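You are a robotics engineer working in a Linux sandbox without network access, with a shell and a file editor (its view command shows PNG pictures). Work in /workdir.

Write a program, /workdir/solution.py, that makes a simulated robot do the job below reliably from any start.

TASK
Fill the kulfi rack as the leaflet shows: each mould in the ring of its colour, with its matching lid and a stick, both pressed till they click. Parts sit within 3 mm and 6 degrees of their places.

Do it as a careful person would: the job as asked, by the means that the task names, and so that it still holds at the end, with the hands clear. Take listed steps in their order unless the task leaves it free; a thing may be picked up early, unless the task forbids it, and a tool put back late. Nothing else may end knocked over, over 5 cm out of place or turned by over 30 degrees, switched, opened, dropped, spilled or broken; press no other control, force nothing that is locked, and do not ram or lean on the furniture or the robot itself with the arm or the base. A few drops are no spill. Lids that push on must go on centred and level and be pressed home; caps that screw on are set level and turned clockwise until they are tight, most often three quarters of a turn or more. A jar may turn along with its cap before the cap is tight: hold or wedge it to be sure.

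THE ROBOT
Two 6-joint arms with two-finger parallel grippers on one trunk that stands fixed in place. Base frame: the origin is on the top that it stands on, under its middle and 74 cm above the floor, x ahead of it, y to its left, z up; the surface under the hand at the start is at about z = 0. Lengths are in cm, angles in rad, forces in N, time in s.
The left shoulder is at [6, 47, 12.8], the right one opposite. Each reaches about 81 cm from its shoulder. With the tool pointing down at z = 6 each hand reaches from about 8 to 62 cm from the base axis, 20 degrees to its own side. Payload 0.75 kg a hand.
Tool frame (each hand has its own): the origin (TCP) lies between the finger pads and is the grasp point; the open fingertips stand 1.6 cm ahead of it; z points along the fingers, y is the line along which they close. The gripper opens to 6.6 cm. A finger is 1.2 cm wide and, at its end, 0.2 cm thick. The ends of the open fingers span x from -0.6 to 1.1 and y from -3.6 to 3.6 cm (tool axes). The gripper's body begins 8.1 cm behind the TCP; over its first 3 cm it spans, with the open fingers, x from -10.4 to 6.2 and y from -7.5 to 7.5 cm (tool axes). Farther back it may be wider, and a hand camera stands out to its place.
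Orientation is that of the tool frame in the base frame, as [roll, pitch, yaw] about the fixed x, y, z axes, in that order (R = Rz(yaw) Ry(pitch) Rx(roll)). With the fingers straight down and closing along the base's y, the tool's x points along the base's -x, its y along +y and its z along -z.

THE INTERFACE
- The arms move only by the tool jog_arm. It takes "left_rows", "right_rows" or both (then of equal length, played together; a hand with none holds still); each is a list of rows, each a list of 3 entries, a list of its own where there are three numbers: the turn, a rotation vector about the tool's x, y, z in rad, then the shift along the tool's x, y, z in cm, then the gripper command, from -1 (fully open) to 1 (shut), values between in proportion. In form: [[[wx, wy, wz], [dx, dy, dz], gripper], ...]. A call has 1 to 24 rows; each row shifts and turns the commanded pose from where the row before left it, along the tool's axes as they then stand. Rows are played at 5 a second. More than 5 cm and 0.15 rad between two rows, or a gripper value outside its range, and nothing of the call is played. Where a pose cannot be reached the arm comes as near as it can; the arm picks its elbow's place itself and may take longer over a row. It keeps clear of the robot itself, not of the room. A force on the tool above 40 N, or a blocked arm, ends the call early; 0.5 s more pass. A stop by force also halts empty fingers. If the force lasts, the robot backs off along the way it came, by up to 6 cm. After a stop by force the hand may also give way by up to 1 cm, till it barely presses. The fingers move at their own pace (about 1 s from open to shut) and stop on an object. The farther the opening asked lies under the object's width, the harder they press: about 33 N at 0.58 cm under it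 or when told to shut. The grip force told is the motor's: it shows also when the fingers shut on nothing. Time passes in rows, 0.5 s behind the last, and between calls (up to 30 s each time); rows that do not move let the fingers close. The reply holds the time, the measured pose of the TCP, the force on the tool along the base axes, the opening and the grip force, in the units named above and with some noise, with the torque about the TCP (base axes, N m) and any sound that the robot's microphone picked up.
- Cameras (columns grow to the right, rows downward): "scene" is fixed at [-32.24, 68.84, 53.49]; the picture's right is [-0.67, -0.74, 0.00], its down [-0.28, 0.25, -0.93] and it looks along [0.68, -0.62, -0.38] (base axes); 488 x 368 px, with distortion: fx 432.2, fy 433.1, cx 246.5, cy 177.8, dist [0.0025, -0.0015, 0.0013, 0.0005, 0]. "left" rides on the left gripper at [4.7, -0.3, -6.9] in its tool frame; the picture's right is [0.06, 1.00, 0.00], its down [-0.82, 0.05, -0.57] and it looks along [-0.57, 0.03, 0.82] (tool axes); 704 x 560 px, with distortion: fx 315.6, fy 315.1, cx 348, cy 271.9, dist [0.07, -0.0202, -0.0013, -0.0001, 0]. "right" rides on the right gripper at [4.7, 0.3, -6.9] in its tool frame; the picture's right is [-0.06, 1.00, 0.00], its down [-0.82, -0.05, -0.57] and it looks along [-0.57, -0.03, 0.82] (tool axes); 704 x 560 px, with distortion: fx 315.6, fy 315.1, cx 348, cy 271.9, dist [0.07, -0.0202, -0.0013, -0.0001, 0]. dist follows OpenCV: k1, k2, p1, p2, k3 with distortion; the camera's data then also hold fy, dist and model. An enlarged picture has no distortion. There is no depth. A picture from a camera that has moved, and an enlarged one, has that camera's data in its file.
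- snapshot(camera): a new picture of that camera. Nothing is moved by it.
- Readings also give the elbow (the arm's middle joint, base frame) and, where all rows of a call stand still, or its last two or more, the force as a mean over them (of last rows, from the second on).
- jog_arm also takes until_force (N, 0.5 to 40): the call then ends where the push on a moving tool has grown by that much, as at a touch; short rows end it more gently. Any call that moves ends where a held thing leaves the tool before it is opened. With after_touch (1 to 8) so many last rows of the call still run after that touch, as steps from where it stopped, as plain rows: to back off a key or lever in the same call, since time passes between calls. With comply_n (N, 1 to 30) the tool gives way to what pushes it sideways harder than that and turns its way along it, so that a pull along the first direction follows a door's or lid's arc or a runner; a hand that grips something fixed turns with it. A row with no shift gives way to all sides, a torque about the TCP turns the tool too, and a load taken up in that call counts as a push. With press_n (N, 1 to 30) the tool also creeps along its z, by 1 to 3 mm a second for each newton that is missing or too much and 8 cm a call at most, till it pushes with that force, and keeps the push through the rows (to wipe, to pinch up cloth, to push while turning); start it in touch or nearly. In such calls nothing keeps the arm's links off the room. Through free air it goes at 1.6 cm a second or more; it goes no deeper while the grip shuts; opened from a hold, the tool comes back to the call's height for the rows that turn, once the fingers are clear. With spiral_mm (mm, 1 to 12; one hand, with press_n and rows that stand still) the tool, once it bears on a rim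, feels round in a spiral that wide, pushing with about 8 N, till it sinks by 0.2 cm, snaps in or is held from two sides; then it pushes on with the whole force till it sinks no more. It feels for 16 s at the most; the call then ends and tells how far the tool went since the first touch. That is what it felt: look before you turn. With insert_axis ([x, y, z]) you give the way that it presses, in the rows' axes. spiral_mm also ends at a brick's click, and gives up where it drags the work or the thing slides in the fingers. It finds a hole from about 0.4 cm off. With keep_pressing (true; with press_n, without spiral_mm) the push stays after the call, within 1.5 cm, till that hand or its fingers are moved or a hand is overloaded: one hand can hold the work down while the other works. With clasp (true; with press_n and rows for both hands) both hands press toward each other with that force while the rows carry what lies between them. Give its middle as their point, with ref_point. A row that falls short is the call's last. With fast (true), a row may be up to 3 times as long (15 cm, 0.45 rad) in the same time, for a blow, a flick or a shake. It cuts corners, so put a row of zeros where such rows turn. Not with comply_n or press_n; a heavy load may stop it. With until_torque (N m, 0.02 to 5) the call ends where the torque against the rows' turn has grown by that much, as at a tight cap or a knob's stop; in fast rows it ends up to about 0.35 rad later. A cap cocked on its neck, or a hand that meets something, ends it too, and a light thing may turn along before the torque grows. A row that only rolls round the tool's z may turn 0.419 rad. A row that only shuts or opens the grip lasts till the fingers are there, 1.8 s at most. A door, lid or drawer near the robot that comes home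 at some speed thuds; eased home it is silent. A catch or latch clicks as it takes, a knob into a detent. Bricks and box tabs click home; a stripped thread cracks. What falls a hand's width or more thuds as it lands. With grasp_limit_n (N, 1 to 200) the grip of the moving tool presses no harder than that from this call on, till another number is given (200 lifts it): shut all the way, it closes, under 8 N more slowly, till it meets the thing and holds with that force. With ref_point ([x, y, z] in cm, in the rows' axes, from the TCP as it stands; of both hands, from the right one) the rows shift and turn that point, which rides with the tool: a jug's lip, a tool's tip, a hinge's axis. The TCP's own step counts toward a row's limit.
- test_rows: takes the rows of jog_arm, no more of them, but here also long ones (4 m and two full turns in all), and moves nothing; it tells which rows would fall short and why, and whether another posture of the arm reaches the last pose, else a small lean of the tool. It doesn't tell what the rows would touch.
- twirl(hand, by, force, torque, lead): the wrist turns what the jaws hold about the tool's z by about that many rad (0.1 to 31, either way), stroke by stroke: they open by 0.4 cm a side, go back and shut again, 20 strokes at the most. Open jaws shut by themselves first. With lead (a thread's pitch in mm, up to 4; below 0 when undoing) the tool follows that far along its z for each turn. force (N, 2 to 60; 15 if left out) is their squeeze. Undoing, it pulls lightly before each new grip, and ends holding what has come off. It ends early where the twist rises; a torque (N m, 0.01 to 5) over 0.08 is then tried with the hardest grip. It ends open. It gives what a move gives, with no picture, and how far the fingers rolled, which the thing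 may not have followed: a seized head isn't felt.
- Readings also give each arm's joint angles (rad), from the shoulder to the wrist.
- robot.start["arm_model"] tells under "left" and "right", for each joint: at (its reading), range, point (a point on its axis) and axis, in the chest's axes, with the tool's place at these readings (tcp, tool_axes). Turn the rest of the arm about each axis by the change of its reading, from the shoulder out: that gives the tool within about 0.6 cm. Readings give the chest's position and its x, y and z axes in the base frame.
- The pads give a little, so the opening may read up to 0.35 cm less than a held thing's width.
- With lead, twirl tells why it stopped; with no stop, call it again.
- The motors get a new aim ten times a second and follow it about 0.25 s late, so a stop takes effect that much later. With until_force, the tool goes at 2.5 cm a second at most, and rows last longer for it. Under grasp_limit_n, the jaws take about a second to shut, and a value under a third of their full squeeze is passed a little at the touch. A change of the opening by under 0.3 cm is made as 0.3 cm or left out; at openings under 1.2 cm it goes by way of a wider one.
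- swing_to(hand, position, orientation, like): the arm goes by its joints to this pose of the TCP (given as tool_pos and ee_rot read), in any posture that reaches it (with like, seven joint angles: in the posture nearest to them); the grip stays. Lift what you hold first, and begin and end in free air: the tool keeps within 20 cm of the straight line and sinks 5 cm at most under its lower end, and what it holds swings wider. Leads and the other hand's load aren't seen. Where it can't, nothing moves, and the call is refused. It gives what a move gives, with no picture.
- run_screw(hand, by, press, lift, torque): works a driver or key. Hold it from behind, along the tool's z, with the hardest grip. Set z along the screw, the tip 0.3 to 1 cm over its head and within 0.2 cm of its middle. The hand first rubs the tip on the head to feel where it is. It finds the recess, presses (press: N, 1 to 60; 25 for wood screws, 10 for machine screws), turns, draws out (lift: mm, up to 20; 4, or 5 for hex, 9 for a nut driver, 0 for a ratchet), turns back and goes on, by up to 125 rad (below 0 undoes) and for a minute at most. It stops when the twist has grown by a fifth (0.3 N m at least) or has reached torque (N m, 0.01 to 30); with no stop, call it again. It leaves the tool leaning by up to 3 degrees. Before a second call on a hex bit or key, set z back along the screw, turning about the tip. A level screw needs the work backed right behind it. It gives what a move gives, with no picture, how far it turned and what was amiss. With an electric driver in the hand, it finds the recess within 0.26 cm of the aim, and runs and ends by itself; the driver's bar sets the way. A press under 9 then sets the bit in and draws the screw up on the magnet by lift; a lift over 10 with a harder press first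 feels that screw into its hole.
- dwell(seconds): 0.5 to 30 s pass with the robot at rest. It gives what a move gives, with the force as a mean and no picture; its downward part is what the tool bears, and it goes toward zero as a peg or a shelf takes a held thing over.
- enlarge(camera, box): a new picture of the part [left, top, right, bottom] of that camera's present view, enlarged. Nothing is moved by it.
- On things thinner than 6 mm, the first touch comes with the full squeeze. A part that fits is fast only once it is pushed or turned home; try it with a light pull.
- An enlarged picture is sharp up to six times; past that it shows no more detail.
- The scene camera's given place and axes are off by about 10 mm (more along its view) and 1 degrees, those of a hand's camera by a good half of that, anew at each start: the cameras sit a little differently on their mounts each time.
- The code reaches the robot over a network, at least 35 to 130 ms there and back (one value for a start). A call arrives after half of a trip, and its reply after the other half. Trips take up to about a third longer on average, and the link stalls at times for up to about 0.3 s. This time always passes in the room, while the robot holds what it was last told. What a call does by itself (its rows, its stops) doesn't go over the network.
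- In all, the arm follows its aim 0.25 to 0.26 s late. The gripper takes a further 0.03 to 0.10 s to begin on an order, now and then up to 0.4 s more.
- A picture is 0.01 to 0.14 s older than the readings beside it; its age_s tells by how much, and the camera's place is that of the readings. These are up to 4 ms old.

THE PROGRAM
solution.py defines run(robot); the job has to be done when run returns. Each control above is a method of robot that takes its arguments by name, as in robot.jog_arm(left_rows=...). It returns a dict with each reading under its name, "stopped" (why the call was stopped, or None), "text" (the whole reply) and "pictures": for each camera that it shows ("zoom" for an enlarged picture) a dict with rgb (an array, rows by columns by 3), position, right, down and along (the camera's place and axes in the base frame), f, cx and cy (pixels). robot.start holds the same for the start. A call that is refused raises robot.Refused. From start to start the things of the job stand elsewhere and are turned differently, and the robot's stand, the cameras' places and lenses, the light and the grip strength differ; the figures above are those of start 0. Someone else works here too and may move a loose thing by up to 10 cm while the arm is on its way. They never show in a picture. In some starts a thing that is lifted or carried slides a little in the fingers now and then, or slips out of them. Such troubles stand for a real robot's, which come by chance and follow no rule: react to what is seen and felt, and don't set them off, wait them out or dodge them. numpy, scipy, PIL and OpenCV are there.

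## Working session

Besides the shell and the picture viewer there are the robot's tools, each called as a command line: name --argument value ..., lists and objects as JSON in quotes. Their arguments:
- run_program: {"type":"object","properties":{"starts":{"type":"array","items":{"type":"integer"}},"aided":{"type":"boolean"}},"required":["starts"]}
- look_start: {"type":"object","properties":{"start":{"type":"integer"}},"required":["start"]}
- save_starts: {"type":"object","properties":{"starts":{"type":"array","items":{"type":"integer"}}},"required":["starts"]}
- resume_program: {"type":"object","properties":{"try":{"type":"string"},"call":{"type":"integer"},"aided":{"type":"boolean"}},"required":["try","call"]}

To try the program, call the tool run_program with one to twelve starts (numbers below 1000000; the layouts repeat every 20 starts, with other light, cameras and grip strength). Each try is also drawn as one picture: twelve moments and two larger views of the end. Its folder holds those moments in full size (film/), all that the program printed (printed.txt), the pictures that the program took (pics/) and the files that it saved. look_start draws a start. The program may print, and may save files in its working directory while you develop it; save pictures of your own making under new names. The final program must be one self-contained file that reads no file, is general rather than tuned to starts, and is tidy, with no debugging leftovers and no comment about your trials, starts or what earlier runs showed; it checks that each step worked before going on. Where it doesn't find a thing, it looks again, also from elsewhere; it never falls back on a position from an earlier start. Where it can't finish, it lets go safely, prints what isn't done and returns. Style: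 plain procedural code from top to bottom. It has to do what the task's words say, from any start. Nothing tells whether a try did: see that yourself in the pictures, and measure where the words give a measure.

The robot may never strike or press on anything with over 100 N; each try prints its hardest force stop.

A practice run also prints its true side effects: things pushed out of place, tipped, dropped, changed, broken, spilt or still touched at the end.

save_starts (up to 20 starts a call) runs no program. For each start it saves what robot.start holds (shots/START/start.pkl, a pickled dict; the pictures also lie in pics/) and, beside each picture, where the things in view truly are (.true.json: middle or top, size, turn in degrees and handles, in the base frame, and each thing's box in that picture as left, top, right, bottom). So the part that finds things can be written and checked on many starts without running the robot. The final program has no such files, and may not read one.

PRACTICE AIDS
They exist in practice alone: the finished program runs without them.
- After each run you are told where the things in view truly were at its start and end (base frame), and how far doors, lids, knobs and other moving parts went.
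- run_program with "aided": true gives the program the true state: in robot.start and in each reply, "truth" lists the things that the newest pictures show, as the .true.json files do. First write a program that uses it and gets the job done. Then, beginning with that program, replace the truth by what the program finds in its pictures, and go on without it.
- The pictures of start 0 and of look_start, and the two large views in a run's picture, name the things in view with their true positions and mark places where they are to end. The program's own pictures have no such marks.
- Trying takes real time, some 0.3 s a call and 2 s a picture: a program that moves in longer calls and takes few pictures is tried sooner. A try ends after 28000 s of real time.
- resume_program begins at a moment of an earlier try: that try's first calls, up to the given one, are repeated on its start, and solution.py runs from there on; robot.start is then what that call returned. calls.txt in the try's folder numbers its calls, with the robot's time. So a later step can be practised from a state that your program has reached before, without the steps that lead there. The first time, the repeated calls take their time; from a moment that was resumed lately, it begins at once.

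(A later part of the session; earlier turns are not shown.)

run_program --starts '[415,416,417,418,419,420]' --aided true

```text
start 415: the program ran to its end; ended at 325 s after 299 calls; force stops 0; side effects: none; picture: runs/043_start415/film.png
truly, at the start (base frame, cm): kulfi rack middle [33.2, 8.1, 2.8], turned 150.0 degrees; pink kulfi mould middle [25.5, 30.9, 5.3], turned -96.0 degrees; yellow kulfi mould middle [39.5, 40.0, 5.3], turned -96.0 degrees; green kulfi mould middle [42.4, 29.2, 5.3], turned -96.0 degrees; orange kulfi mould middle [34.0, 30.0, 5.3], turned -96.0 degrees; blue kulfi mould middle [30.5, 40.9, 5.3], turned -96.0 degrees; pink mould lid middle [37.5, -18.1, 1.2], turned -90.0 degrees; kulfi stick middle [23.4, -25.0, 4.9], turned -90.0 degrees; yellow mould lid middle [24.2, -11.7, 1.2], turned -90.0 degrees; kulfi stick middle [28.2, -25.0, 4.9], turned -90.0 degrees; green mould lid middle [28.5, -18.1, 1.2], turned -90.0 degrees; kulfi stick middle [33.0, -25.0, 4.9], turned -90.0 degrees; orange mould lid middle [41.8, -11.7, 1.2], turned -90.0 degrees; kulfi stick middle [37.8, -25.0, 4.9], turned -90.0 degrees; blue mould lid middle [33.0, -11.7, 1.2], turned -90.0 degrees; kulfi stick middle [42.6, -25.0, 4.9], turned -90.0 degrees
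truly, at the end (base frame, cm): kulfi rack middle [33.2, 8.1, 2.8], turned 150.0 degrees; pink kulfi mould middle [38.2, 1.4, 5.8], turned -111.0 degrees; yellow kulfi mould middle [31.5, 5.3, 5.8], turned -143.0 degrees; green kulfi mould middle [25.0, 9.1, 5.8], turned -141.0 degrees; orange kulfi mould middle [38.2, 9.1, 5.8], turned -145.0 degrees; blue kulfi mould middle [31.6, 12.9, 5.8], turned -128.0 degrees; pink mould lid middle [37.5, -18.1, 1.2], turned -90.0 degrees; kulfi stick middle [23.4, -25.0, 4.9], turned -90.0 degrees; yellow mould lid middle [24.2, -11.7, 1.2], turned -90.0 degrees; kulfi stick middle [28.2, -25.0, 4.9], turned -90.0 degrees; green mould lid middle [28.5, -18.1, 1.2], turned -90.0 degrees; kulfi stick middle [33.0, -25.0, 4.9], turned -90.0 degrees; orange mould lid middle [41.8, -11.7, 1.2], turned -90.0 degrees; blue mould lid middle [33.0, -11.7, 1.2], turned -90.0 degrees; kulfi stick middle [42.6, -25.0, 4.9], turned -90.0 degrees; teal t-shirt middle [36.1, -45.2, 3.2], its own corners (two of the hem, then the upper outer ends) [[36.5, -53.1, 0.1], [35.7, -45.9, 0.1], [45.9, -40.3, 0.1], [28.4, -50.7, 0.1]], the middle of its top edge [38.3, -36.8, 0.5], 20% lying open
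93 FAULT drop green
97 RESULT put in mould green False
146 FAULT drop orange
150 RESULT put in mould orange False
153 RESULT plan orange [41.5 27.3  3. ] 0.5 [-0.  0. -1.] False
176 RESULT stand orange lean 46 slid 0.31 [42.78 29.57 10.1 ] False
230 FAULT drop blue
234 RESULT put in mould blue False
237 RESULT plan blue [39.  39.2  3. ] 0.5 [-0.2   0.02 -0.98] False
257 RESULT stand blue lean 15 slid 0.16 [30.72 41.19 10.1 ] False
The rack is filled, and all lids and sticks have clicked.
cpu 20 calls 299

start 416: the program ran to its end; ended at 319 s after 308 calls; force stops 0; side effects: none; picture: runs/043_start416/film.png
truly, at the start (base frame, cm): kulfi rack middle [30.5, 9.8, 2.8], turned 115.0 degrees; pink kulfi mould middle [24.5, 31.0, 5.3], turned -90.0 degrees; yellow kulfi mould middle [37.5, 41.5, 5.3], turned -90.0 degrees; green kulfi mould middle [41.5, 31.0, 5.3], turned -90.0 degrees; orange kulfi mould middle [33.0, 31.0, 5.3], turned -90.0 degrees; blue kulfi mould middle [28.5, 41.5, 5.3], turned -90.0 degrees; pink mould lid middle [37.0, -17.7, 1.2], turned -90.0 degrees; kulfi stick middle [22.9, -24.6, 4.9], turned -90.0 degrees; yellow mould lid middle [23.6, -11.3, 1.2], turned -90.0 degrees; kulfi stick middle [27.7, -24.6, 4.9], turned -90.0 degrees; green mould lid middle [28.0, -17.7, 1.2], turned -90.0 degrees; kulfi stick middle [32.5, -24.6, 4.9], turned -90.0 degrees; orange mould lid middle [41.2, -11.2, 1.2], turned -90.0 degrees; kulfi stick middle [37.3, -24.6, 4.9], turned -90.0 degrees; blue mould lid middle [32.4, -11.3, 1.2], turned -90.0 degrees; kulfi stick middle [42.1, -24.5, 4.9], turned -90.0 degrees
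truly, at the end (base frame, cm): kulfi rack middle [30.5, 9.8, 2.8], turned 115.0 degrees; pink kulfi mould middle [30.7, 1.4, 5.8], turned -109.0 degrees; yellow kulfi mould middle [27.5, 8.4, 5.8], turned -136.0 degrees; green kulfi mould middle [24.4, 15.3, 5.8], turned -125.0 degrees; orange kulfi mould middle [35.1, 7.6, 5.8], turned -75.0 degrees; blue kulfi mould middle [32.0, 14.6, 5.8], turned -127.0 degrees; pink mould lid middle [37.0, -17.7, 1.2], turned -90.0 degrees; kulfi stick middle [22.9, -24.6, 4.9], turned -90.0 degrees; yellow mould lid middle [23.6, -11.3, 1.2], turned -90.0 degrees; kulfi stick middle [27.7, -24.6, 4.9], turned -90.0 degrees; green mould lid middle [28.0, -17.7, 1.2], turned -90.0 degrees; kulfi stick middle [32.5, -24.6, 4.9], turned -90.0 degrees; orange mould lid middle [41.2, -11.2, 1.2], turned -90.0 degrees; kulfi stick middle [37.3, -24.6, 4.9], turned -90.0 degrees; blue mould lid middle [32.4, -11.3, 1.2], turned -90.0 degrees; kulfi stick middle [42.1, -24.5, 4.9], turned -90.0 degrees
67 FAULT drop yellow
71 RESULT put in mould yellow False
STOP 153 stopped in row 5 (left hand): the held thing left the tool; the commanded pose is now the measured one ['step_to:255', 'lift:1185', 'lift:1681', 'take:1229']
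155 RESULT put in mould orange False
170 FAULT drop orange
174 RESULT put in mould orange False
178 RESULT plan orange [39.9 26.4  0.4] 0.5 [-0.19  0.06 -0.98] False
STOP 265 stopped in row 4 (left hand): the held thing left the tool; the commanded pose is now the measured one ['step_to:255', 'lift:1185', 'lift:1681', 'take:1229']
267 RESULT put in mould blue False
The rack is filled, and all lids and sticks have clicked.
cpu 20 calls 308

start 417: the program ran to its end; ended at 360 s after 321 calls; force stops 0; side effects: none; picture: runs/043_start417/film.png
truly, at the start (base frame, cm): kulfi rack middle [26.8, 10.9, 2.8], turned 177.0 degrees; pink kulfi mould middle [24.6, 37.0, 5.3], turned -100.0 degrees; yellow kulfi mould middle [39.2, 45.1, 5.3], turned -100.0 degrees; green kulfi mould middle [41.4, 34.1, 5.3], turned -100.0 degrees; orange kulfi mould middle [33.0, 35.5, 5.3], turned -100.0 degrees; blue kulfi mould middle [30.4, 46.6, 5.3], turned -100.0 degrees; pink mould lid middle [37.4, -12.8, 1.2], turned -95.0 degrees; yellow mould lid middle [24.8, -5.1, 1.2], turned -95.0 degrees; kulfi stick middle [27.5, -18.7, 4.9], turned -95.0 degrees; green mould lid middle [28.5, -11.9, 1.2], turned -95.0 degrees; kulfi stick middle [32.3, -19.2, 4.9], turned -95.0 degrees; orange mould lid middle [42.3, -6.8, 1.2], turned -95.0 degrees; kulfi stick middle [37.1, -19.7, 4.9], turned -95.0 degrees; blue mould lid middle [33.6, -6.0, 1.2], turned -95.0 degrees; kulfi stick middle [41.9, -20.1, 4.9], turned -95.0 degrees; steel lid tray middle [32.9, -12.7, 2.5], turned -95.0 degrees
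truly, at the end (base frame, cm): kulfi rack middle [26.8, 10.9, 2.8], turned 177.0 degrees; pink kulfi mould middle [34.2, 7.3, 5.8], turned -127.0 degrees; yellow kulfi mould middle [26.6, 7.7, 5.8], turned -167.0 degrees; green kulfi mould middle [19.0, 8.0, 5.8], turned -146.0 degrees; orange kulfi mould middle [30.8, 14.1, 5.8], turned -129.0 degrees; blue kulfi mould middle [23.2, 14.3, 5.8], turned -164.0 degrees; pink mould lid middle [37.4, -12.8, 1.2], turned -95.0 degrees; kulfi stick middle [22.7, -18.3, 4.9], turned -95.0 degrees; yellow mould lid middle [24.8, -5.1, 1.2], turned -95.0 degrees; kulfi stick middle [27.5, -18.7, 4.9], turned -95.0 degrees; green mould lid middle [28.5, -11.9, 1.2], turned -95.0 degrees; kulfi stick middle [32.3, -19.2, 4.9], turned -95.0 degrees; orange mould lid middle [42.3, -6.8, 1.2], turned -95.0 degrees; kulfi stick middle [37.1, -19.7, 4.9], turned -95.0 degrees; blue mould lid middle [33.6, -6.0, 1.2], turned -95.0 degrees; kulfi stick middle [41.9, -20.1, 4.9], turned -95.0 degrees
75 FAULT drop yellow
79 RESULT put in mould yellow False
83 RESULT plan yellow [45.7 46.9  1.4] 0.5 [-0.19 -0.07 -0.98] False
86 RESULT plan yellow [45.7 46.9  1.4] 3.0 [-0.14 -0.2  -0.97] False
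90 RESULT plan yellow [45.7 46.9  1.4] 5.5 [-0.14 -0.2  -0.97] False
93 RESULT plan yellow [45.7 46.9  1.4] 7.8 [-0.32 -0.26 -0.91] False
156 FAULT drop green
160 RESULT put in mould green False
167 RESULT plan green [47.  31.7  3. ] 0.5 [-0.  0. -1.] False
188 RESULT stand green lean 15 slid 0.31 [38.86 45.4  10.1 ] False
279 FAULT drop blue
283 RESULT put in mould blue False
The rack is filled, and all lids and sticks have clicked.
cpu 27 calls 321

start 418: the program ran to its end; ended at 344 s after 298 calls; force stops 0; side effects: none; picture: runs/043_start418/film.png
truly, at the start (base frame, cm): kulfi rack middle [25.5, 11.0, 2.8], turned -170.0 degrees; pink kulfi mould middle [23.1, 31.1, 5.3], turned -94.0 degrees; yellow kulfi mould middle [36.9, 40.6, 5.3], turned -94.0 degrees; green kulfi mould middle [40.1, 29.9, 5.3], turned -94.0 degrees; orange kulfi mould middle [31.6, 30.5, 5.3], turned -94.0 degrees; blue kulfi mould middle [27.9, 41.3, 5.3], turned -94.0 degrees; pink mould lid middle [38.4, -17.7, 1.2], turned -95.0 degrees; kulfi stick middle [23.7, -23.4, 4.9], turned -95.0 degrees; yellow mould lid middle [25.6, -10.2, 1.2], turned -95.0 degrees; kulfi stick middle [28.5, -23.8, 4.9], turned -95.0 degrees; green mould lid middle [29.4, -16.9, 1.2], turned -95.0 degrees; kulfi stick middle [33.3, -24.2, 4.9], turned -95.0 degrees; orange mould lid middle [43.2, -11.7, 1.2], turned -95.0 degrees; kulfi stick middle [38.1, -24.6, 4.9], turned -95.0 degrees; blue mould lid middle [34.4, -10.9, 1.2], turned -95.0 degrees; kulfi stick middle [42.9, -25.0, 4.9], turned -95.0 degrees
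truly, at the end (base frame, cm): kulfi rack middle [25.5, 11.0, 2.8], turned -170.0 degrees; pink kulfi mould middle [33.6, 9.2, 5.8], turned -103.0 degrees; yellow kulfi mould middle [26.1, 7.8, 5.8], turned -144.0 degrees; green kulfi mould middle [18.6, 6.5, 5.8], turned -58.0 degrees; orange kulfi mould middle [28.6, 14.9, 5.8], turned -115.0 degrees; blue kulfi mould middle [21.2, 13.7, 5.8], turned -142.0 degrees; pink mould lid middle [38.4, -17.7, 1.2], turned -95.0 degrees; kulfi stick middle [23.7, -23.4, 4.9], turned -95.0 degrees; yellow mould lid middle [25.6, -10.2, 1.2], turned -95.0 degrees; kulfi stick middle [28.5, -23.8, 4.9], turned -95.0 degrees; green mould lid middle [29.4, -16.9, 1.2], turned -95.0 degrees; kulfi stick middle [33.3, -24.2, 4.9], turned -95.0 degrees; orange mould lid middle [43.2, -11.7, 1.2], turned -95.0 degrees; kulfi stick middle [38.1, -24.6, 4.9], turned -95.0 degrees; blue mould lid middle [34.4, -10.9, 1.2], turned -95.0 degrees; kulfi stick middle [42.9, -25.0, 4.9], turned -95.0 degrees
92 FAULT drop green
96 RESULT put in mould green False
102 RESULT plan green [35.2 17.8  2.8] 7.8 [ 0.  0. -1.] False
168 RESULT plan green [35.9 54.2  2. ] 0.5 [ 0.13  0.15 -0.98] False
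190 RESULT stand green lean 17 slid 0.24 [22.93 30.83 10.1 ] False
The rack is filled, and all lids and sticks have clicked.
cpu 30 calls 298

start 419: the program ran to its end; ended at 449 s after 417 calls; force stops 0; side effects: none; picture: runs/043_start419/film.png
truly, at the start (base frame, cm): kulfi rack middle [21.6, 9.8, 2.8], turned 14.0 degrees; pink kulfi mould middle [19.7, 30.7, 5.3], turned -102.0 degrees; yellow kulfi mould middle [34.6, 38.3, 5.3], turned -102.0 degrees; green kulfi mould middle [36.4, 27.2, 5.3], turned -102.0 degrees; orange kulfi mould middle [28.1, 29.0, 5.3], turned -102.0 degrees; blue kulfi mould middle [25.8, 40.1, 5.3], turned -102.0 degrees; pink mould lid middle [33.7, -18.9, 1.2], turned -91.0 degrees; kulfi stick middle [19.5, -25.6, 4.9], turned -91.0 degrees; yellow mould lid middle [20.6, -12.3, 1.2], turned -91.0 degrees; kulfi stick middle [24.3, -25.7, 4.9], turned -91.0 degrees; green mould lid middle [24.7, -18.8, 1.2], turned -91.0 degrees; kulfi stick middle [29.1, -25.7, 4.9], turned -91.0 degrees; orange mould lid middle [38.2, -12.6, 1.2], turned -91.0 degrees; kulfi stick middle [33.9, -25.8, 4.9], turned -91.0 degrees; blue mould lid middle [29.4, -12.5, 1.2], turned -91.0 degrees; kulfi stick middle [38.7, -25.9, 4.9], turned -91.0 degrees
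truly, at the end (base frame, cm): kulfi rack middle [21.6, 9.8, 2.8], turned 14.0 degrees; pink kulfi mould middle [13.3, 11.2, 5.8], turned 175.0 degrees; yellow kulfi mould middle [20.7, 12.9, 5.8], turned 157.0 degrees; green kulfi mould middle [28.1, 14.8, 5.8], turned -122.0 degrees; orange kulfi mould middle [18.7, 5.7, 5.8], turned -132.0 degrees; blue kulfi mould middle [26.0, 7.6, 5.8], turned -143.0 degrees; pink mould lid middle [33.7, -18.9, 1.2], turned -91.0 degrees; kulfi stick middle [19.5, -25.6, 4.9], turned -91.0 degrees; yellow mould lid middle [20.6, -12.3, 1.2], turned -91.0 degrees; kulfi stick middle [24.3, -25.7, 4.9], turned -91.0 degrees; green mould lid middle [24.7, -18.8, 1.2], turned -91.0 degrees; kulfi stick middle [29.1, -25.7, 4.9], turned -91.0 degrees; orange mould lid middle [38.2, -12.6, 1.2], turned -91.0 degrees; kulfi stick middle [33.9, -25.8, 4.9], turned -91.0 degrees; blue mould lid middle [29.4, -12.5, 1.2], turned -91.0 degrees; kulfi stick middle [38.7, -25.9, 4.9], turned -91.0 degrees
61 FAULT drop yellow
65 RESULT put in mould yellow False
77 RESULT plan yellow [41.8 37.5  1.3] 0.5 [-0.2   0.   -0.98] False
85 RESULT plan yellow [41.8 37.5  1.3] 5.5 [-0.2   0.   -0.98] False
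94 RESULT plan yellow [41.8 37.5  1.3] 7.8 [-0.2   0.   -0.98] False
135 RESULT plan yellow [40.8 49.4  1.7] 0.5 [-0.2   0.02 -0.98] False
157 RESULT stand yellow lean -5 slid 0.15 [33.93 37.23 10.1 ] False
212 FAULT drop pink
216 RESULT put in mould pink False
220 RESULT plan pink [24.3 25.4  3.1] 7.8 [ 0.25  0.16 -0.96] False
261 RESULT plan pink [34.  50.6  1.2] 0.5 [-0.11  0.17 -0.98] False
285 RESULT stand pink lean -5 slid 0.34 [19.13 29.98 10.1 ] False
345 FAULT drop blue
349 RESULT put in mould blue False
The rack is filled, and all lids and sticks have clicked.
cpu 33 calls 417

start 420: the program ran to its end; ended at 302 s after 287 calls; force stops 0; side effects: none; picture: runs/043_start420/film.png
truly, at the start (base frame, cm): kulfi rack middle [21.6, -0.9, 2.8], turned -158.0 degrees; pink kulfi mould middle [20.4, 19.7, 5.3], turned -91.0 degrees; yellow kulfi mould middle [33.7, 29.9, 5.3], turned -91.0 degrees; green kulfi mould middle [37.4, 19.3, 5.3], turned -91.0 degrees; orange kulfi mould middle [28.9, 19.5, 5.3], turned -91.0 degrees; blue kulfi mould middle [24.7, 30.1, 5.3], turned -91.0 degrees; pink mould lid middle [34.1, -25.3, 1.2], turned -83.0 degrees; kulfi stick middle [21.0, -34.0, 4.9], turned -83.0 degrees; yellow mould lid middle [20.1, -20.7, 1.2], turned -83.0 degrees; kulfi stick middle [25.8, -33.3, 4.9], turned -83.0 degrees; green mould lid middle [25.2, -26.5, 1.2], turned -83.0 degrees; kulfi stick middle [30.5, -32.7, 4.9], turned -83.0 degrees; orange mould lid middle [37.5, -18.4, 1.2], turned -83.0 degrees; kulfi stick middle [35.3, -32.1, 4.9], turned -83.0 degrees; blue mould lid middle [28.8, -19.5, 1.2], turned -83.0 degrees; kulfi stick middle [40.1, -31.5, 4.9], turned -83.0 degrees
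truly, at the end (base frame, cm): kulfi rack middle [21.6, -0.9, 2.8], turned -158.0 degrees; pink kulfi mould middle [29.8, -1.3, 5.8], turned -91.0 degrees; yellow kulfi mould middle [22.7, -4.0, 5.8], turned -129.0 degrees; green kulfi mould middle [15.7, -6.8, 5.8], turned -139.0 degrees; orange kulfi mould middle [23.9, 3.5, 5.8], turned -107.0 degrees; blue kulfi mould middle [16.8, 0.8, 5.8], turned -93.0 degrees; pink mould lid middle [34.1, -25.3, 1.2], turned -83.0 degrees; kulfi stick middle [21.0, -34.0, 4.9], turned -83.0 degrees; yellow mould lid middle [20.1, -20.7, 1.2], turned -83.0 degrees; kulfi stick middle [25.8, -33.3, 4.9], turned -83.0 degrees; green mould lid middle [25.2, -26.5, 1.2], turned -83.0 degrees; kulfi stick middle [30.5, -32.7, 4.9], turned -83.0 degrees; orange mould lid middle [37.5, -18.4, 1.2], turned -83.0 degrees; kulfi stick middle [35.3, -32.1, 4.9], turned -83.0 degrees; blue mould lid middle [28.8, -19.5, 1.2], turned -83.0 degrees; kulfi stick middle [40.1, -31.5, 4.9], turned -83.0 degrees
37 FAULT drop green
41 RESULT put in mould green False
161 FAULT drop blue
165 RESULT put in mould blue False
168 RESULT plan blue [30.8 25.5  3.3] 0.5 [-0.32 -0.15 -0.94] False
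192 RESULT stand blue lean -10 slid 0.15 [24.33 29.6  10.1 ] False
246 FAULT drop orange
250 RESULT put in mould orange False
The rack is filled, and all lids and sticks have clicked.
cpu 22 calls 287
```

```bash
cd /workdir && ls && ls src tmp | head -120 && cat tmp/build.py && wc -l src/*
```

```text
pics
runs
shots
solution.py
src
start0
tmp
src:
a_head.py
b_arm.py
c_see.py
c_spot.py
d_plan.py
e_survey.py
f_steps.py
z_dev.py

tmp:
a.png
b.png
b1.py
b2.py
b3.py
b4.py
b5.py
b6.py
b7.py
build.py
c.png
c.py
crop.py
dbg.py
dist.py
faults1.py
faults2.py
final_v7.py
fing.py
geo.py
hands.png
hold
k.py
kin.py
lag.py
lag2.py
mkstick.py
n.py
o0.txt
o1.txt
o2.txt
prof.py
r1.py
r2.py
r3.py
r4.py
r5.py
r6.py
r7.py
r8.py
rack.py
s.py
scenes0.png
scenes1.png
shape.py
sm.py
sp.pkl
src_v1
src_v2
src_v3
src_v4
src_v5
src_v6
src_v7
src_v8a
st.py
t1.py
t10.py
t11.py
t12.py
t13.py
t14.py
t15.py
t16.py
t17.py
t18.py
t19.py
t2.py
t20.py
t21.py
t22.py
t23.py
t3.py
t30.py
t31.py
t32.py
t33.py
t4.py
t40.py
t41.py
t42.py
t43.py
t44.py
t45.py
t5.py
t50.py
t51.py
t52.py
t53.py
t54.py
t55.py
t56.py
t57.py
t58.py
t59.py
t6.py
t60.py
t7.py
t8.py
t9.py
v.py
vis.py
x1.py
x2.py
x3.py
x4.py
import sys,glob,pickle,base64
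# build.py [dev|final] [run mark resume_file]
mode=sys.argv[1]
s='\n'.join(open(f).read().rstrip('\n')+'\n' for f in sorted(glob.glob('/workdir/src/[a-y]_*.py')))
if mode=='dev':
    s+=open('/workdir/src/z_dev.py').read()
    if len(sys.argv)>2:
        m=pickle.load(open(f'/workdir/runs/{sys.argv[2]}/log.pkl','rb'))['marks'][sys.argv[3]]
        print('resume at call',pickle.loads(m)[0])
        s+=f'\nSTATE={base64.b64encode(m)!r}\n'+open(sys.argv[4]).read()
else:
    s=''.join(l for l in s.splitlines(True) if not l.strip().startswith(('checkpoint(','note(','peek(')))
compile(s,'solution.py','exec'); open('/workdir/solution.py','w').write(s)
  117 src/a_head.py
  182 src/b_arm.py
  389 src/c_see.py
  110 src/c_spot.py
  225 src/d_plan.py
  129 src/e_survey.py
  462 src/f_steps.py
   57 src/z_dev.py
 1671 total
```

```bash
cd /workdir && python3 tmp/build.py final && cat solution.py | sed -n 1,520p
```

```text
"""Fill the kulfi rack: moulds into their rings, then lids, then sticks.

Lengths are in cm and angles in rad. A pose is a pair (position, rotation matrix) in the base frame.
"""
from itertools import product

import cv2
import numpy as np
from scipy.spatial.transform import Rotation

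UP = np.array([0.0, 0.0, 1.0])
EYE = np.eye(3)

# Hue and its tolerance, in degrees.
HUES = {"pink": (335, 22), "yellow": (46, 10), "green": (120, 35), "orange": (20, 10), "blue": (215, 16)}

# The rack: ring centres on its top plate, and the leaflet's two groups of moulds.
RINGS = {"pink": (-7.6, 3.3), "yellow": (0.0, 3.3), "green": (7.6, 3.3), "orange": (-3.8, -3.3), "blue": (3.8, -3.3)}
MOULD_STEPS = (("green", "yellow", "pink"), ("blue", "orange"))
RACK_TOP, RING_OUTER, RING_INNER = 5.6, 2.89, 2.09
SEAT, BLOCK_TOP, TRAY_FLOOR, SAFE_HEIGHT = 10.55, 5.0, 0.5, 20.0

# What looks like a part farther ahead than this is a drawing on the leaflet.
FARTHEST = 55.0

# Convex sections of the parts as (height, radius), from a mould's rim, a lid's lower edge, a stick's flange.
MOULD = ((-9.7, 1.35), (-1.25, 2.25), (-0.1, 2.25), (0.0, 2.165))
BORE, FILLING, LID_DEPTH = 2.047, -0.59, 0.85
LID = ((0.0, 2.6), (1.13, 2.6), (1.27, 2.53), (1.62, 0.8))
COLLAR = (0.49, 0.8)
FLANGE = ((0.0, 0.85), (0.25, 0.85), (0.55, 0.6))
HANDLE = ((0.55, 0.6), (3.87, 0.65), (4.3, 0.5))
SHAFT = ((-4.5, 0.14), (-4.07, 0.3), (0.0, 0.3))
BODIES = {"mould": (MOULD,), "lid": (LID,), "stick": (SHAFT, FLANGE)}

# For each kind of part: its level in the rack; its height where it waits, when carried and when at home; its radius and its top;
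# where it is gripped, along the fingers and up the part; its width there and how far the fingers open for it;
# the heights over that grip by which the open hand comes down, with a look between any two;
# the places (back, up) over its seat that it is brought to after each look; the heights by which it is then lowered;
# and the height below which it must have come to be let go.
PARTS = {
    "mould": {"level": 1, "rest": 10.1, "carry": 23.3, "seat": SEAT, "radius": 2.25, "top": 0.0,
              "pad": 0.6, "grip": -0.6, "width": 4.5, "open": 6.6, "approach": (4.0, 1.5, 0.0, 0.0),
              "stations": ((0, 12.5), (0, 6.8), (0, 3.0), (0, 1.0)), "descent": (0.4, 0.0, -0.2), "sunk": 0.7},
    "lid": {"level": 2, "rest": 0.4, "carry": 14.5, "seat": SEAT - LID_DEPTH, "radius": 2.6, "top": 1.9,
            "pad": 1.2, "grip": 0.85, "width": 5.2, "open": 6.6, "approach": (8.5, 4.0, 2.0, 2.0, 0.0, 0.0),
            "stations": ((3, 4.0), (0, 2.8), (0, 1.8)), "descent": (1.3, 0.9, 0.5, 0.1, -0.2), "sunk": 0.45},
    "stick": {"level": 3, "rest": 5.0, "carry": 21.0, "seat": SEAT - LID_DEPTH + LID[-1][0], "radius": 0.85, "top": 4.5,
              "pad": 0.9, "grip": 1.8, "width": 1.2, "open": 3.6, "approach": (4.0, 1.5, 0.0, 0.0),
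              "stations": ((3, 6.2), (0, 6.2), (0, 5.4)), "descent": (4.8, 4.3, 3.7, 2.8, 1.8, 0.9, 0.4), "sunk": 1.5},
}

# The middle of the fingertips in the tool's axes, and each joint's stiffness in N cm per rad.
FINGERTIP = np.array([0.37, 0.0, 1.63])
STIFFNESS = np.array([60, 240, 250, 12, 70, 10]) * 100.0
JOINTS = [0, 1, 3, 4, 5, 6]
HAND_LENGTH, WRIST_NEAREST, WRIST_REACH = 20.0, 20.0, 58.5
# With more lean than this, the hand's camera loses sight of what lies under the fingers.
MOST_LEAN = np.radians(39)
# Limits on the grip, in N: one that bears a mould but lets it swing, and one that is no limit.
PINCH, FULL_GRIP = 2.5, 200
# How far down from its rim a fallen mould may be gripped.
PINCH_DEPTHS = (0.5, 3.0, 5.5, 7.8)


def turn(vector):
    return Rotation.from_rotvec(vector).as_matrix()


def turn_vector(rot):
    return Rotation.from_matrix(rot).as_rotvec()


def unit(vector):
    return vector / np.linalg.norm(vector, axis=-1, keepdims=True)


def levelling(axis):
    """The least rotation that brings an axis upright."""
    cross = np.cross(axis, UP)
    return turn(cross / max(np.linalg.norm(cross), 1e-9) * np.arctan2(np.linalg.norm(cross), axis[2]))


def lean_of(rot):
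    return np.arccos(np.clip(rot[2, 2], -1, 1))


def attitude(heading, lean):
    """The tool pointing down, leaning forward along a heading, its closing line level."""
    return turn(UP * heading) @ turn([0, -lean, 0]) @ np.diag([-1.0, 1.0, -1.0])


def along(heading):
    return np.array([np.cos(heading), np.sin(heading), 0.0])


def at_height(place, height):
    return np.array([place[0], place[1], height], float)


def raised(pose, height):
    return pose[0] + UP * height, pose[1]


def held_pose(tool, hold):
    """A held thing's pose, from the tool's pose and the thing's pose in the tool's axes."""
    return tool[0] + tool[1] @ hold[0], tool[1] @ hold[1]


def hold_of(tool, thing):
    return tool[1].T @ (thing[0] - tool[0]), tool[1].T @ thing[1]


def circle(height, radius, count=48):
    angle = np.arange(count) * 2 * np.pi / count
    return np.c_[radius * np.cos(angle), radius * np.sin(angle), np.full(count, height)]


# ---------------------------------------------------------------- arms

def make_arm(robot, side):
    """All that is known of one arm: its chain, its last aim and the corrections found by looking."""
    start = robot.start
    model, chest = start["arm_model"][side], np.array(start["chest position"])
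    arm = {"robot": robot, "side": side, "zero": np.array(model["at"])[JOINTS],
           "points": np.array(model["point"])[JOINTS] + chest, "axes": unit(np.array(model["axis"])[JOINTS]),
           "range": np.array(model["range"])[JOINTS],
           "home": (np.array(model["tcp"]) + chest, turn(turn_vector(np.array(model["tool_axes"]).T))),
           "skew": EYE, "offset": np.zeros(3), "play": np.zeros(6), "opening": 6.6, "clicks": 0,
           "parked": False, "aim_known": False, "load": None}
    take_readings(arm, start)
    arm["aim"] = arm["read"]
    arm["mount_given"] = arm["mount"] = hold_of(arm["read"], camera_pose(start["pictures"][side]))
    return arm


def take_readings(arm, reply):
    side = arm["side"]
    arm["read"] = (np.array(reply[side + "_tool_pos"]), Rotation.from_euler("xyz", reply[side + "_ee_rot"]).as_matrix())
    arm["angles"] = list(reply[side + "_joint angles"])
    arm["joints"] = inverse(arm, *arm["read"], np.array(arm["angles"])[JOINTS])
    arm["width"] = reply[side + "_gripper_width"]
    arm["force"] = np.array(reply[side + "_force"])
    arm["clicks"] += "snap" in str(reply.get("heard"))


def fix_aim(arm):
    """Command outright the pose that the arm is thought to aim at, since all rows count from the commanded pose."""
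    robot, (pos, rot) = arm["robot"], arm["aim"]
    try:
        take_readings(arm, robot.swing_to(hand=arm["side"], position=pos.tolist(), like=arm["angles"],
                                          orientation=Rotation.from_matrix(rot).as_euler("xyz").tolist()))
        arm["aim_known"] = True
    except robot.Refused:
        arm["aim_known"] = False


def forward(arm, joints):
    """The tool's pose and the Jacobian at these joint angles."""
    rot, shift, axes, points = EYE, np.zeros(3), [], []
    for axis, point, step in zip(arm["axes"], arm["points"], turn(arm["axes"] * (joints - arm["zero"])[:, None])):
        axes.append(rot @ axis)
        points.append(rot @ point + shift)
        shift, rot = shift + rot @ (point - step @ point), rot @ step
    pos = rot @ arm["home"][0] + shift
    return pos, rot @ arm["home"][1], np.vstack([np.cross(axes, pos - np.array(points)).T, np.transpose(axes)])


def inverse(arm, pos, rot, joints):
    """The joint angles for a pose, found from nearby ones."""
    weight = np.array([1, 1, 1, 20, 20, 20.0])
    for _ in range(25):
        at, facing, jacobian = forward(arm, joints)
        error = np.r_[pos - at, turn_vector(rot @ facing.T)] * weight
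        if np.abs(error).max() < 0.002:
            break
        jacobian = jacobian * weight[:, None]
        step = np.linalg.solve(jacobian.T @ jacobian + 0.2 * np.eye(6), jacobian.T @ error)
        joints = joints + step / max(1.0, np.abs(step).max() / 0.4)
    return joints


def bearing(arm, place):
    """The heading and the level distance from an arm's shoulder to a place."""
    way = place[:2] - arm["points"][1][:2]
    return np.arctan2(way[1], way[0]), np.linalg.norm(way)


def dead_band(arm):
    """Half the play that friction leaves each joint; the shoulder's grows with the reach."""
    return np.array([3.0, 0.28 * bearing(arm, arm["read"][0])[1] - 2, 8.0, 3.0, 4.5, 3.0]) * 1e-3


def tool_pose(arm):
    """Where the tool truly is, as far as the pictures have shown."""
    return arm["read"][0] + arm["offset"], arm["skew"] @ arm["read"][1]


def joint_lag(arm):
    return inverse(arm, *arm["aim"], arm["joints"]) - arm["joints"]


def play_rows(arm, aims, pace=3.0):
    """Lead the commanded pose in straight lines through the given poses; tells whether the arm was stopped."""
    side, rows, (pos, rot) = arm["side"], [], arm["aim"]
    command = float(np.clip(1 - arm["opening"] / 3.3, -1, 1))
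    for next_pos, next_rot in aims:
        spin, shift = turn_vector(rot.T @ next_rot), next_pos - pos
        count = int(max(1, np.ceil(np.linalg.norm(shift) / pace), np.ceil(np.linalg.norm(spin) / 0.12)))
        for _ in range(count):
            rows.append([(spin / count).tolist(), (rot.T @ shift / count).tolist(), command])
            rot = rot @ turn(spin / count)
        pos = next_pos
    lag = joint_lag(arm)
    for first in range(0, len(rows), 24):
        reply = arm["robot"].jog_arm(**{side + "_rows": rows[first:first + 24]})
        take_readings(arm, reply)
        if reply["stopped"]:
            pos, rot = arm["read"]
            break
        if any("out of reach" in key for key in reply):
            (pos, rot, _), arm["aim_known"] = forward(arm, arm["joints"] + lag), False
            break
    arm["aim"], arm["parked"] = (pos, rot), False
    arm["play"] = np.clip(arm["play"] + joint_lag(arm) - lag, -dead_band(arm), dead_band(arm))
    return bool(reply["stopped"])


def sag(arm, place):
    return bearing(arm, place)[1] ** 2 / 2500


def travel(arm, *poses, pace=3.0):
    """Go through true poses in free air, allowing for the arm's sag but not for the last millimetres."""
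    stopped = play_rows(arm, [(pos - arm["offset"] + UP * sag(arm, pos), arm["skew"].T @ rot) for pos, rot in poses], pace)
    if not arm["aim_known"]:
        fix_aim(arm)
    return stopped


def step_to(arm, pos, rot, pace=1.0):
    """A short move to a true pose, with each joint led across its dead band; tells whether the tool met something.

    The shoulder sticks and jumps, so it is not turned back for a trifle: the other joints keep the tool over its place.
    """
    band, (at, facing) = dead_band(arm), arm["read"]
    pos, rot = pos - arm["offset"], arm["skew"].T @ rot
    change = inverse(arm, pos, rot, arm["joints"]) - arm["joints"]
    if change[1] * arm["play"][1] < 0 and abs(change[1]) < 0.5 * band[1]:
        jacobian = forward(arm, arm["joints"])[2] * np.array([1, 1, 0.3, 8, 8, 8])[:, None]
        change = np.insert(np.linalg.lstsq(np.delete(jacobian, 1, 1), jacobian @ change, rcond=None)[0], 1, 0)
        pos, rot, _ = forward(arm, arm["joints"] + change)
    lead = forward(arm, arm["joints"] + change)[2] @ ((band * np.sign(change) - arm["play"]) * np.clip(np.abs(change) / 0.002 - 0.3, 0, 1))
    lag = np.clip(arm["aim"][0] - at, [-0.7, -0.7, -0.4], [0.7, 0.7, 2 * sag(arm, at) + 0.6])
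    stopped = play_rows(arm, [(pos + lag + lead[:3], turn(lead[3:]) @ rot @ facing.T @ arm["aim"][1])], pace)
    return stopped or arm["force"][2] > 11


def settle(arm, pos, rot, within=0.08, tries=5):
    """Step to a true pose till the readings agree with it; tells whether the tool met something.

    The height may be off by more, the farther the arm reaches.
    """
    for _ in range(tries):
        if step_to(arm, pos, rot):
            return True
        at, facing = tool_pose(arm)
        level = abs(at[2] - pos[2]) < within + sag(arm, pos) / 5
        if level and np.linalg.norm((at - pos)[:2]) < within and np.linalg.norm(turn_vector(facing.T @ rot)) < 0.02:
            break
    return False


def set_fingers(arm, opening):
    arm["opening"] = opening
    play_rows(arm, [arm["aim"]] * 2)


def squeeze(arm, limit):
    """Shut the fingers with no more than this force, from now on."""
    arm["opening"] = 0.0
    take_readings(arm, arm["robot"].jog_arm(**{arm["side"] + "_rows": [[[0, 0, 0], [0, 0, 0], 1.0]] * 2}, grasp_limit_n=limit))


def press_home(arm):
    """Push straight down, harder step by step, till a click is heard; then ease off. Tells whether it clicked.

    Each joint is commanded as far beyond its place as its share of the push will bend it, so the tool does not skid.
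    """
    (anchor, rot), lag, aside, clicks = arm["read"], joint_lag(arm), np.zeros(3), arm["clicks"]
    for push in (4, 4, *range(8, 57, 4)):
        joints = inverse(arm, np.array([*anchor[:2], arm["read"][0][2]]), rot, arm["joints"])
        aside += 0.8 * (anchor - arm["read"][0]) * [1, 1, 0]
        pos, facing, _ = forward(arm, joints + lag - forward(arm, joints)[2][2] * push / STIFFNESS)
        stopped = play_rows(arm, [(pos + aside, facing)])
        if stopped or arm["clicks"] > clicks or arm["force"][2] > 34 or anchor[2] - arm["read"][0][2] > 2.0:
            break
    play_rows(arm, [forward(arm, joints + lag)[:2]])
    return arm["clicks"] > clicks


# ---------------------------------------------------------------- pictures

def camera_pose(picture):
    axes = np.array([picture["right"], picture["down"], picture["along"]], float).T
    return np.array(picture["position"], float), turn(turn_vector(axes))


def make_view(arm, picture):
    """A hand camera's picture without distortion, with the pose that was read for it."""
    lens = np.array([[picture["f"], 0, picture["cx"]], [0, picture.get("fy", picture["f"]), picture["cy"]], [0, 0, 1]])
    rgb = picture["rgb"].astype(np.float32) / 255
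    border = np.zeros(rgb.shape[:2], np.uint8)
    if picture.get("dist") is not None:
        maps = cv2.initUndistortRectifyMap(lens, np.array(picture["dist"], float), None, lens, rgb.shape[1::-1], cv2.CV_32FC1)
        rgb = np.clip(cv2.remap(rgb, *maps, cv2.INTER_CUBIC, borderMode=cv2.BORDER_REPLICATE), 0, 1)
        border = cv2.dilate(cv2.remap(border, *maps, cv2.INTER_NEAREST, borderValue=1), np.ones((7, 7)))
    pos, rot = camera_pose(picture)
    rot = rot @ arm["mount_given"][1].T
    smooth = cv2.GaussianBlur(rgb, (0, 0), 0.8)
    view = {"lens": lens, "light": rgb ** 2.2, "rgb": smooth, "hsv": cv2.cvtColor(smooth, cv2.COLOR_RGB2HSV),
            "read": (pos - rot @ arm["mount_given"][0], rot), "width": arm["width"], "border": border, "maps": {}}
    return locate_view(arm, view)


def locate_view(arm, view):
    """A view with the true poses of tool and camera, by the arm's present corrections, and with the fingers disregarded."""
    pos, rot = view["read"][0] + arm["offset"], arm["skew"] @ view["read"][1]
    view = {**view, "tool": (pos, rot), "camera": (pos + rot @ arm["mount"][0], rot @ arm["mount"][1]), "hidden": view["border"]}
    return without(view, *[finger_points(view["width"], side) @ rot.T + pos for side in (-1, 1)])


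def look(arm):
    return make_view(arm, arm["robot"].snapshot(camera=arm["side"])["pictures"][arm["side"]])


def likeness(view, colour):
    """How much each pixel looks like a colour, a white stick or a dark finger."""
    if colour not in view["maps"]:
        hue, saturation, value = view["hsv"].transpose(2, 0, 1)
        if colour == "dark":
            like = np.clip(1.2 - 1.6 * value, 0, 1)
        elif colour == "white":
            like = np.clip(1 - 1.6 * saturation, 0, 1) * np.clip(value / 0.3 - 0.5, 0, 1)
        elif colour in ("any", "shade"):
            like = np.full_like(value, 0.5)
        else:
            middle, tolerance = HUES[colour]
            off = np.abs((hue - middle + 180) % 360 - 180)
            like = np.clip((tolerance - off) / 8 + 0.5, 0, 1) * saturation * np.clip(value / 0.12 - 0.5, 0, 1)
        view["maps"][colour] = like.astype(np.float32)
    return view["maps"][colour]


def project(view, points):
    local = (points - view["camera"][0]) @ view["camera"][1]
    return local[..., :2] / np.maximum(local[..., 2:], 0.5) * view["lens"].diagonal()[:2] + view["lens"][:2, 2]


def sample(image, pixels):
    return cv2.remap(image, pixels.astype(np.float32), None, cv2.INTER_LINEAR)


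def in_picture(view, pixels, margin=6):
    return ((pixels > margin) & (pixels < np.array(view["hsv"].shape[1::-1]) - margin)).all(-1)


def without(view, *bodies):
    """A copy of a view in which all that lies behind these convex bodies, each given by points, is disregarded."""
    hidden = view["hidden"].copy()
    for points in bodies:
        corners = cv2.convexHull(np.clip(project(view, points), -4000, 4000).round().astype(np.int32))
        cv2.fillConvexPoly(hidden, corners, 1)
        cv2.polylines(hidden, [corners], True, 1, 9)
    return {**view, "hidden": hidden}


def finger_points(opening, side):
    """Points on the edges of one finger, in the tool's axes."""
    return np.array([(x + slope * back, side * (opening / 2 + depth * (0.2 + 0.457 * back)), FINGERTIP[2] - back)
                     for x, slope in ((0.874, 0.194), (-0.13, -0.338)) for depth in (0, 1) for back in np.arange(0, 8.5)])


def visible(view, pixels):
    return in_picture(view, pixels) & (sample(view["hidden"], pixels.reshape(len(pixels), -1, 2)) == 0).reshape(pixels.shape[:-1])


def body_points(pose, section, count=64):
    return np.vstack([circle(*level, count) for level in section]) @ pose[1].T + pose[0]


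def rim_contour(view, points, colour, outward=1):
    """A closed curve as (points, normals in the picture, colour); the normals lead out of the colour."""
    pixels = project(view, points)
    tangents = np.roll(pixels, -1, 0) - np.roll(pixels, 1, 0)
    normals = unit(tangents[:, ::-1] * [1, -1] + 1e-9)
    return points, normals * outward * np.sign(((pixels - pixels.mean(0)) * normals).sum()), colour


def hull_contour(view, pose, section, colour, count=96):
    """The outline of a convex turned body."""
    points = body_points(pose, section)
    pixels = project(view, points)
    order = cv2.convexHull(pixels.astype(np.float32), returnPoints=False)[:, 0]
    order = np.r_[order, order[0]]
    length = np.r_[0, np.cumsum(np.linalg.norm(np.diff(pixels[order], axis=0), axis=1))]
    spots = np.linspace(0, length[-1], count, endpoint=False)
    return rim_contour(view, np.transpose([np.interp(spots, length, column) for column in points[order].T]), colour)


def trimmed(view, contour, other, inside):
    """The part of a contour that the picture shows inside, or outside, another one."""
    polygon = project(view, other[0]).astype(np.float32)
    depth = np.array([cv2.pointPolygonTest(polygon, (float(u), float(v)), True) for u, v in project(view, contour[0])])
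    keep = depth > 0 if inside else depth < -2
    return contour[0][keep], contour[1][keep], contour[2]


def finger_contours(view, pose, colour):
    contours = []
    for side in (-1, 1):
        mirror = np.array([1, side, 1])
        front, back = (np.array([x, view["width"] / 2, FINGERTIP[2]]) for x in (0.874, -0.13))
        for start, way, first, last, outward in ((front, back - front, 0.2, 0.8, 1), (back, [-0.338, 0.088, -1], 0.2, 2.5, 1),
                                                 (front + [0, 0.18, 0], [0.194, 0.457, -1], 0.15, 1.5, -1)):
            points = (start + np.linspace(first, last, 12)[:, None] * way) * mirror @ pose[1].T + pose[0]
            tangents = np.gradient(project(view, points), axis=0)
            contours.append((points, unit(tangents[:, ::-1] * [-1, 1]) * outward * side, colour))
    return contours


def ring_contours(view, pose, colour):
    return [rim_contour(view, circle(0, radius) @ pose[1].T + pose[0], colour, outward)
            for radius, outward in ((RING_OUTER, 1), (RING_INNER, -1))]


def mould_contours(view, pose, colour):
    lip, filling = (rim_contour(view, circle(height, BORE) @ pose[1].T + pose[0], colour, -1) for height in (0, FILLING))
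    inner = [trimmed(view, lip, filling, True), trimmed(view, filling, lip, True)]
    return [hull_contour(view, pose, MOULD, colour)] + (inner if (view["camera"][0] - pose[0]) @ pose[1][:, 2] > 0 else [])


def above_rack(contour, rim):
    """The part of a seated mould's contour that stands out of the rack."""
    keep = (contour[0] - rim[0]) @ rim[1][:, 2] > RACK_TOP - SEAT + 0.3
    return contour[0][keep], contour[1][keep], contour[2]


def seated_contours(view, pose, colour):
    outline, *inner = mould_contours(view, pose, colour)
    return [above_rack(outline, pose), *inner]


def lid_contours(view, pose, colour):
    collar = [rim_contour(view, circle(LID[-1][0], radius, 24) @ pose[1].T + pose[0], "shade") for radius in COLLAR]
    return [hull_contour(view, pose, LID, colour), *collar]


def capping_contours(view, pose, colour):
    """A lid on its mould."""
    lid, *collar = lid_contours(view, pose, colour)
    return [trimmed(view, lid, hull_contour(view, (pose[0] + pose[1][:, 2] * LID_DEPTH, pose[1]), MOULD, colour), False), *collar]


def covered_contours(view, pose, colour):
    """A seated mould with its lid on, and the ring that it stands in; the pose is the lid's."""
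    rim = (pose[0] + pose[1][:, 2] * LID_DEPTH, pose[1])
    lid, mould = hull_contour(view, pose, LID, colour), hull_contour(view, rim, MOULD, colour)
    ring = rim_contour(view, circle(RACK_TOP - SEAT, RING_OUTER) @ rim[1].T + rim[0], colour)
    ring = trimmed(view, trimmed(view, ring, mould, False), lid, False)
    return [above_rack(trimmed(view, mould, lid, False), rim), ring, *capping_contours(view, pose, colour)]


def rack_contours(view, pose, levels):
    """The rack's rings and what stands in them, as far as nearer moulds leave them in sight."""
    centres = {colour: pose[0] + pose[1] @ [*spot, 0] for colour, spot in RINGS.items()}
    contours, nearer, (camera, facing), rot = [], [], view["camera"], pose[1]
    for colour in sorted(centres, key=lambda colour: np.linalg.norm(centres[colour] - camera)):
        rim, lid = ((centres[colour] + rot[:, 2] * (PARTS[kind]["seat"] - RACK_TOP), rot) for kind in ("mould", "lid"))
        if (rim[0] - camera) @ facing[:, 2] < 2.5:
            continue
        own = ring_contours(view, (centres[colour], rot), colour)
        hulls = [hull_contour(view, *body, colour) for body in ((rim, MOULD), (lid, LID))[:levels[colour]]]
        if len(hulls) == 1:
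            own = seated_contours(view, rim, colour) + [trimmed(view, own[0], hulls[0], False)]
        elif len(hulls) == 2:
            own = covered_contours(view, lid, colour)
        for hull in nearer:
            own = [trimmed(view, contour, hull, False) for contour in own]
        contours, nearer = contours + own, nearer + hulls
    return contours


def stick_contours(view, pose, colour):
    flange, handle = hull_contour(view, pose, FLANGE, colour, 40), hull_contour(view, pose, HANDLE, colour, 64)
    return [trimmed(view, flange, handle, False), trimmed(view, handle, flange, False)]


def whole_stick_contours(view, pose, colour):
    """A stick with its shaft. The flange tells where it sits and the tip how it leans, so these have many points."""
    flange, handle, shaft = (hull_contour(view, pose, section, colour, count)
                             for section, count in ((FLANGE, 150), (HANDLE, 64), (SHAFT, 560)))
    keep = (shaft[1] @ unit(project(view, pose[0] - pose[1][:, 2]) - project(view, pose[0])) > 0.4) | (np.arange(560) % 16 == 0)
    return [trimmed(view, trimmed(view, flange, handle, False), shaft, False), trimmed(view, handle, flange, False),
            trimmed(view, (shaft[0][keep], shaft[1][keep], colour), flange, False)]


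STANDING = {"mould": mould_contours, "lid": lid_contours, "stick": stick_contours}
HELD = {**STANDING, "stick": whole_stick_contours}


def find_edges(view, colour, pixels, normals, reach, contrast_weight):
    """How far along each normal the colour ends, to a fraction of a pixel, and where such an edge was found.

    With a contrast weight, a mere change of shade on the colour counts as an edge too.
    """
    offsets = np.arange(-reach - 5, reach + 5.1, 0.5)
    lines = pixels[:, None] + offsets[None, :, None] * normals[:, None]
    like, light = sample(likeness(view, colour), lines), sample(view["light"], lines)
    kernel = np.array([[1, 1, 1, 1, 0.5, 0, -0.5, -1, -1, -1, -1]]) / 4.5
```

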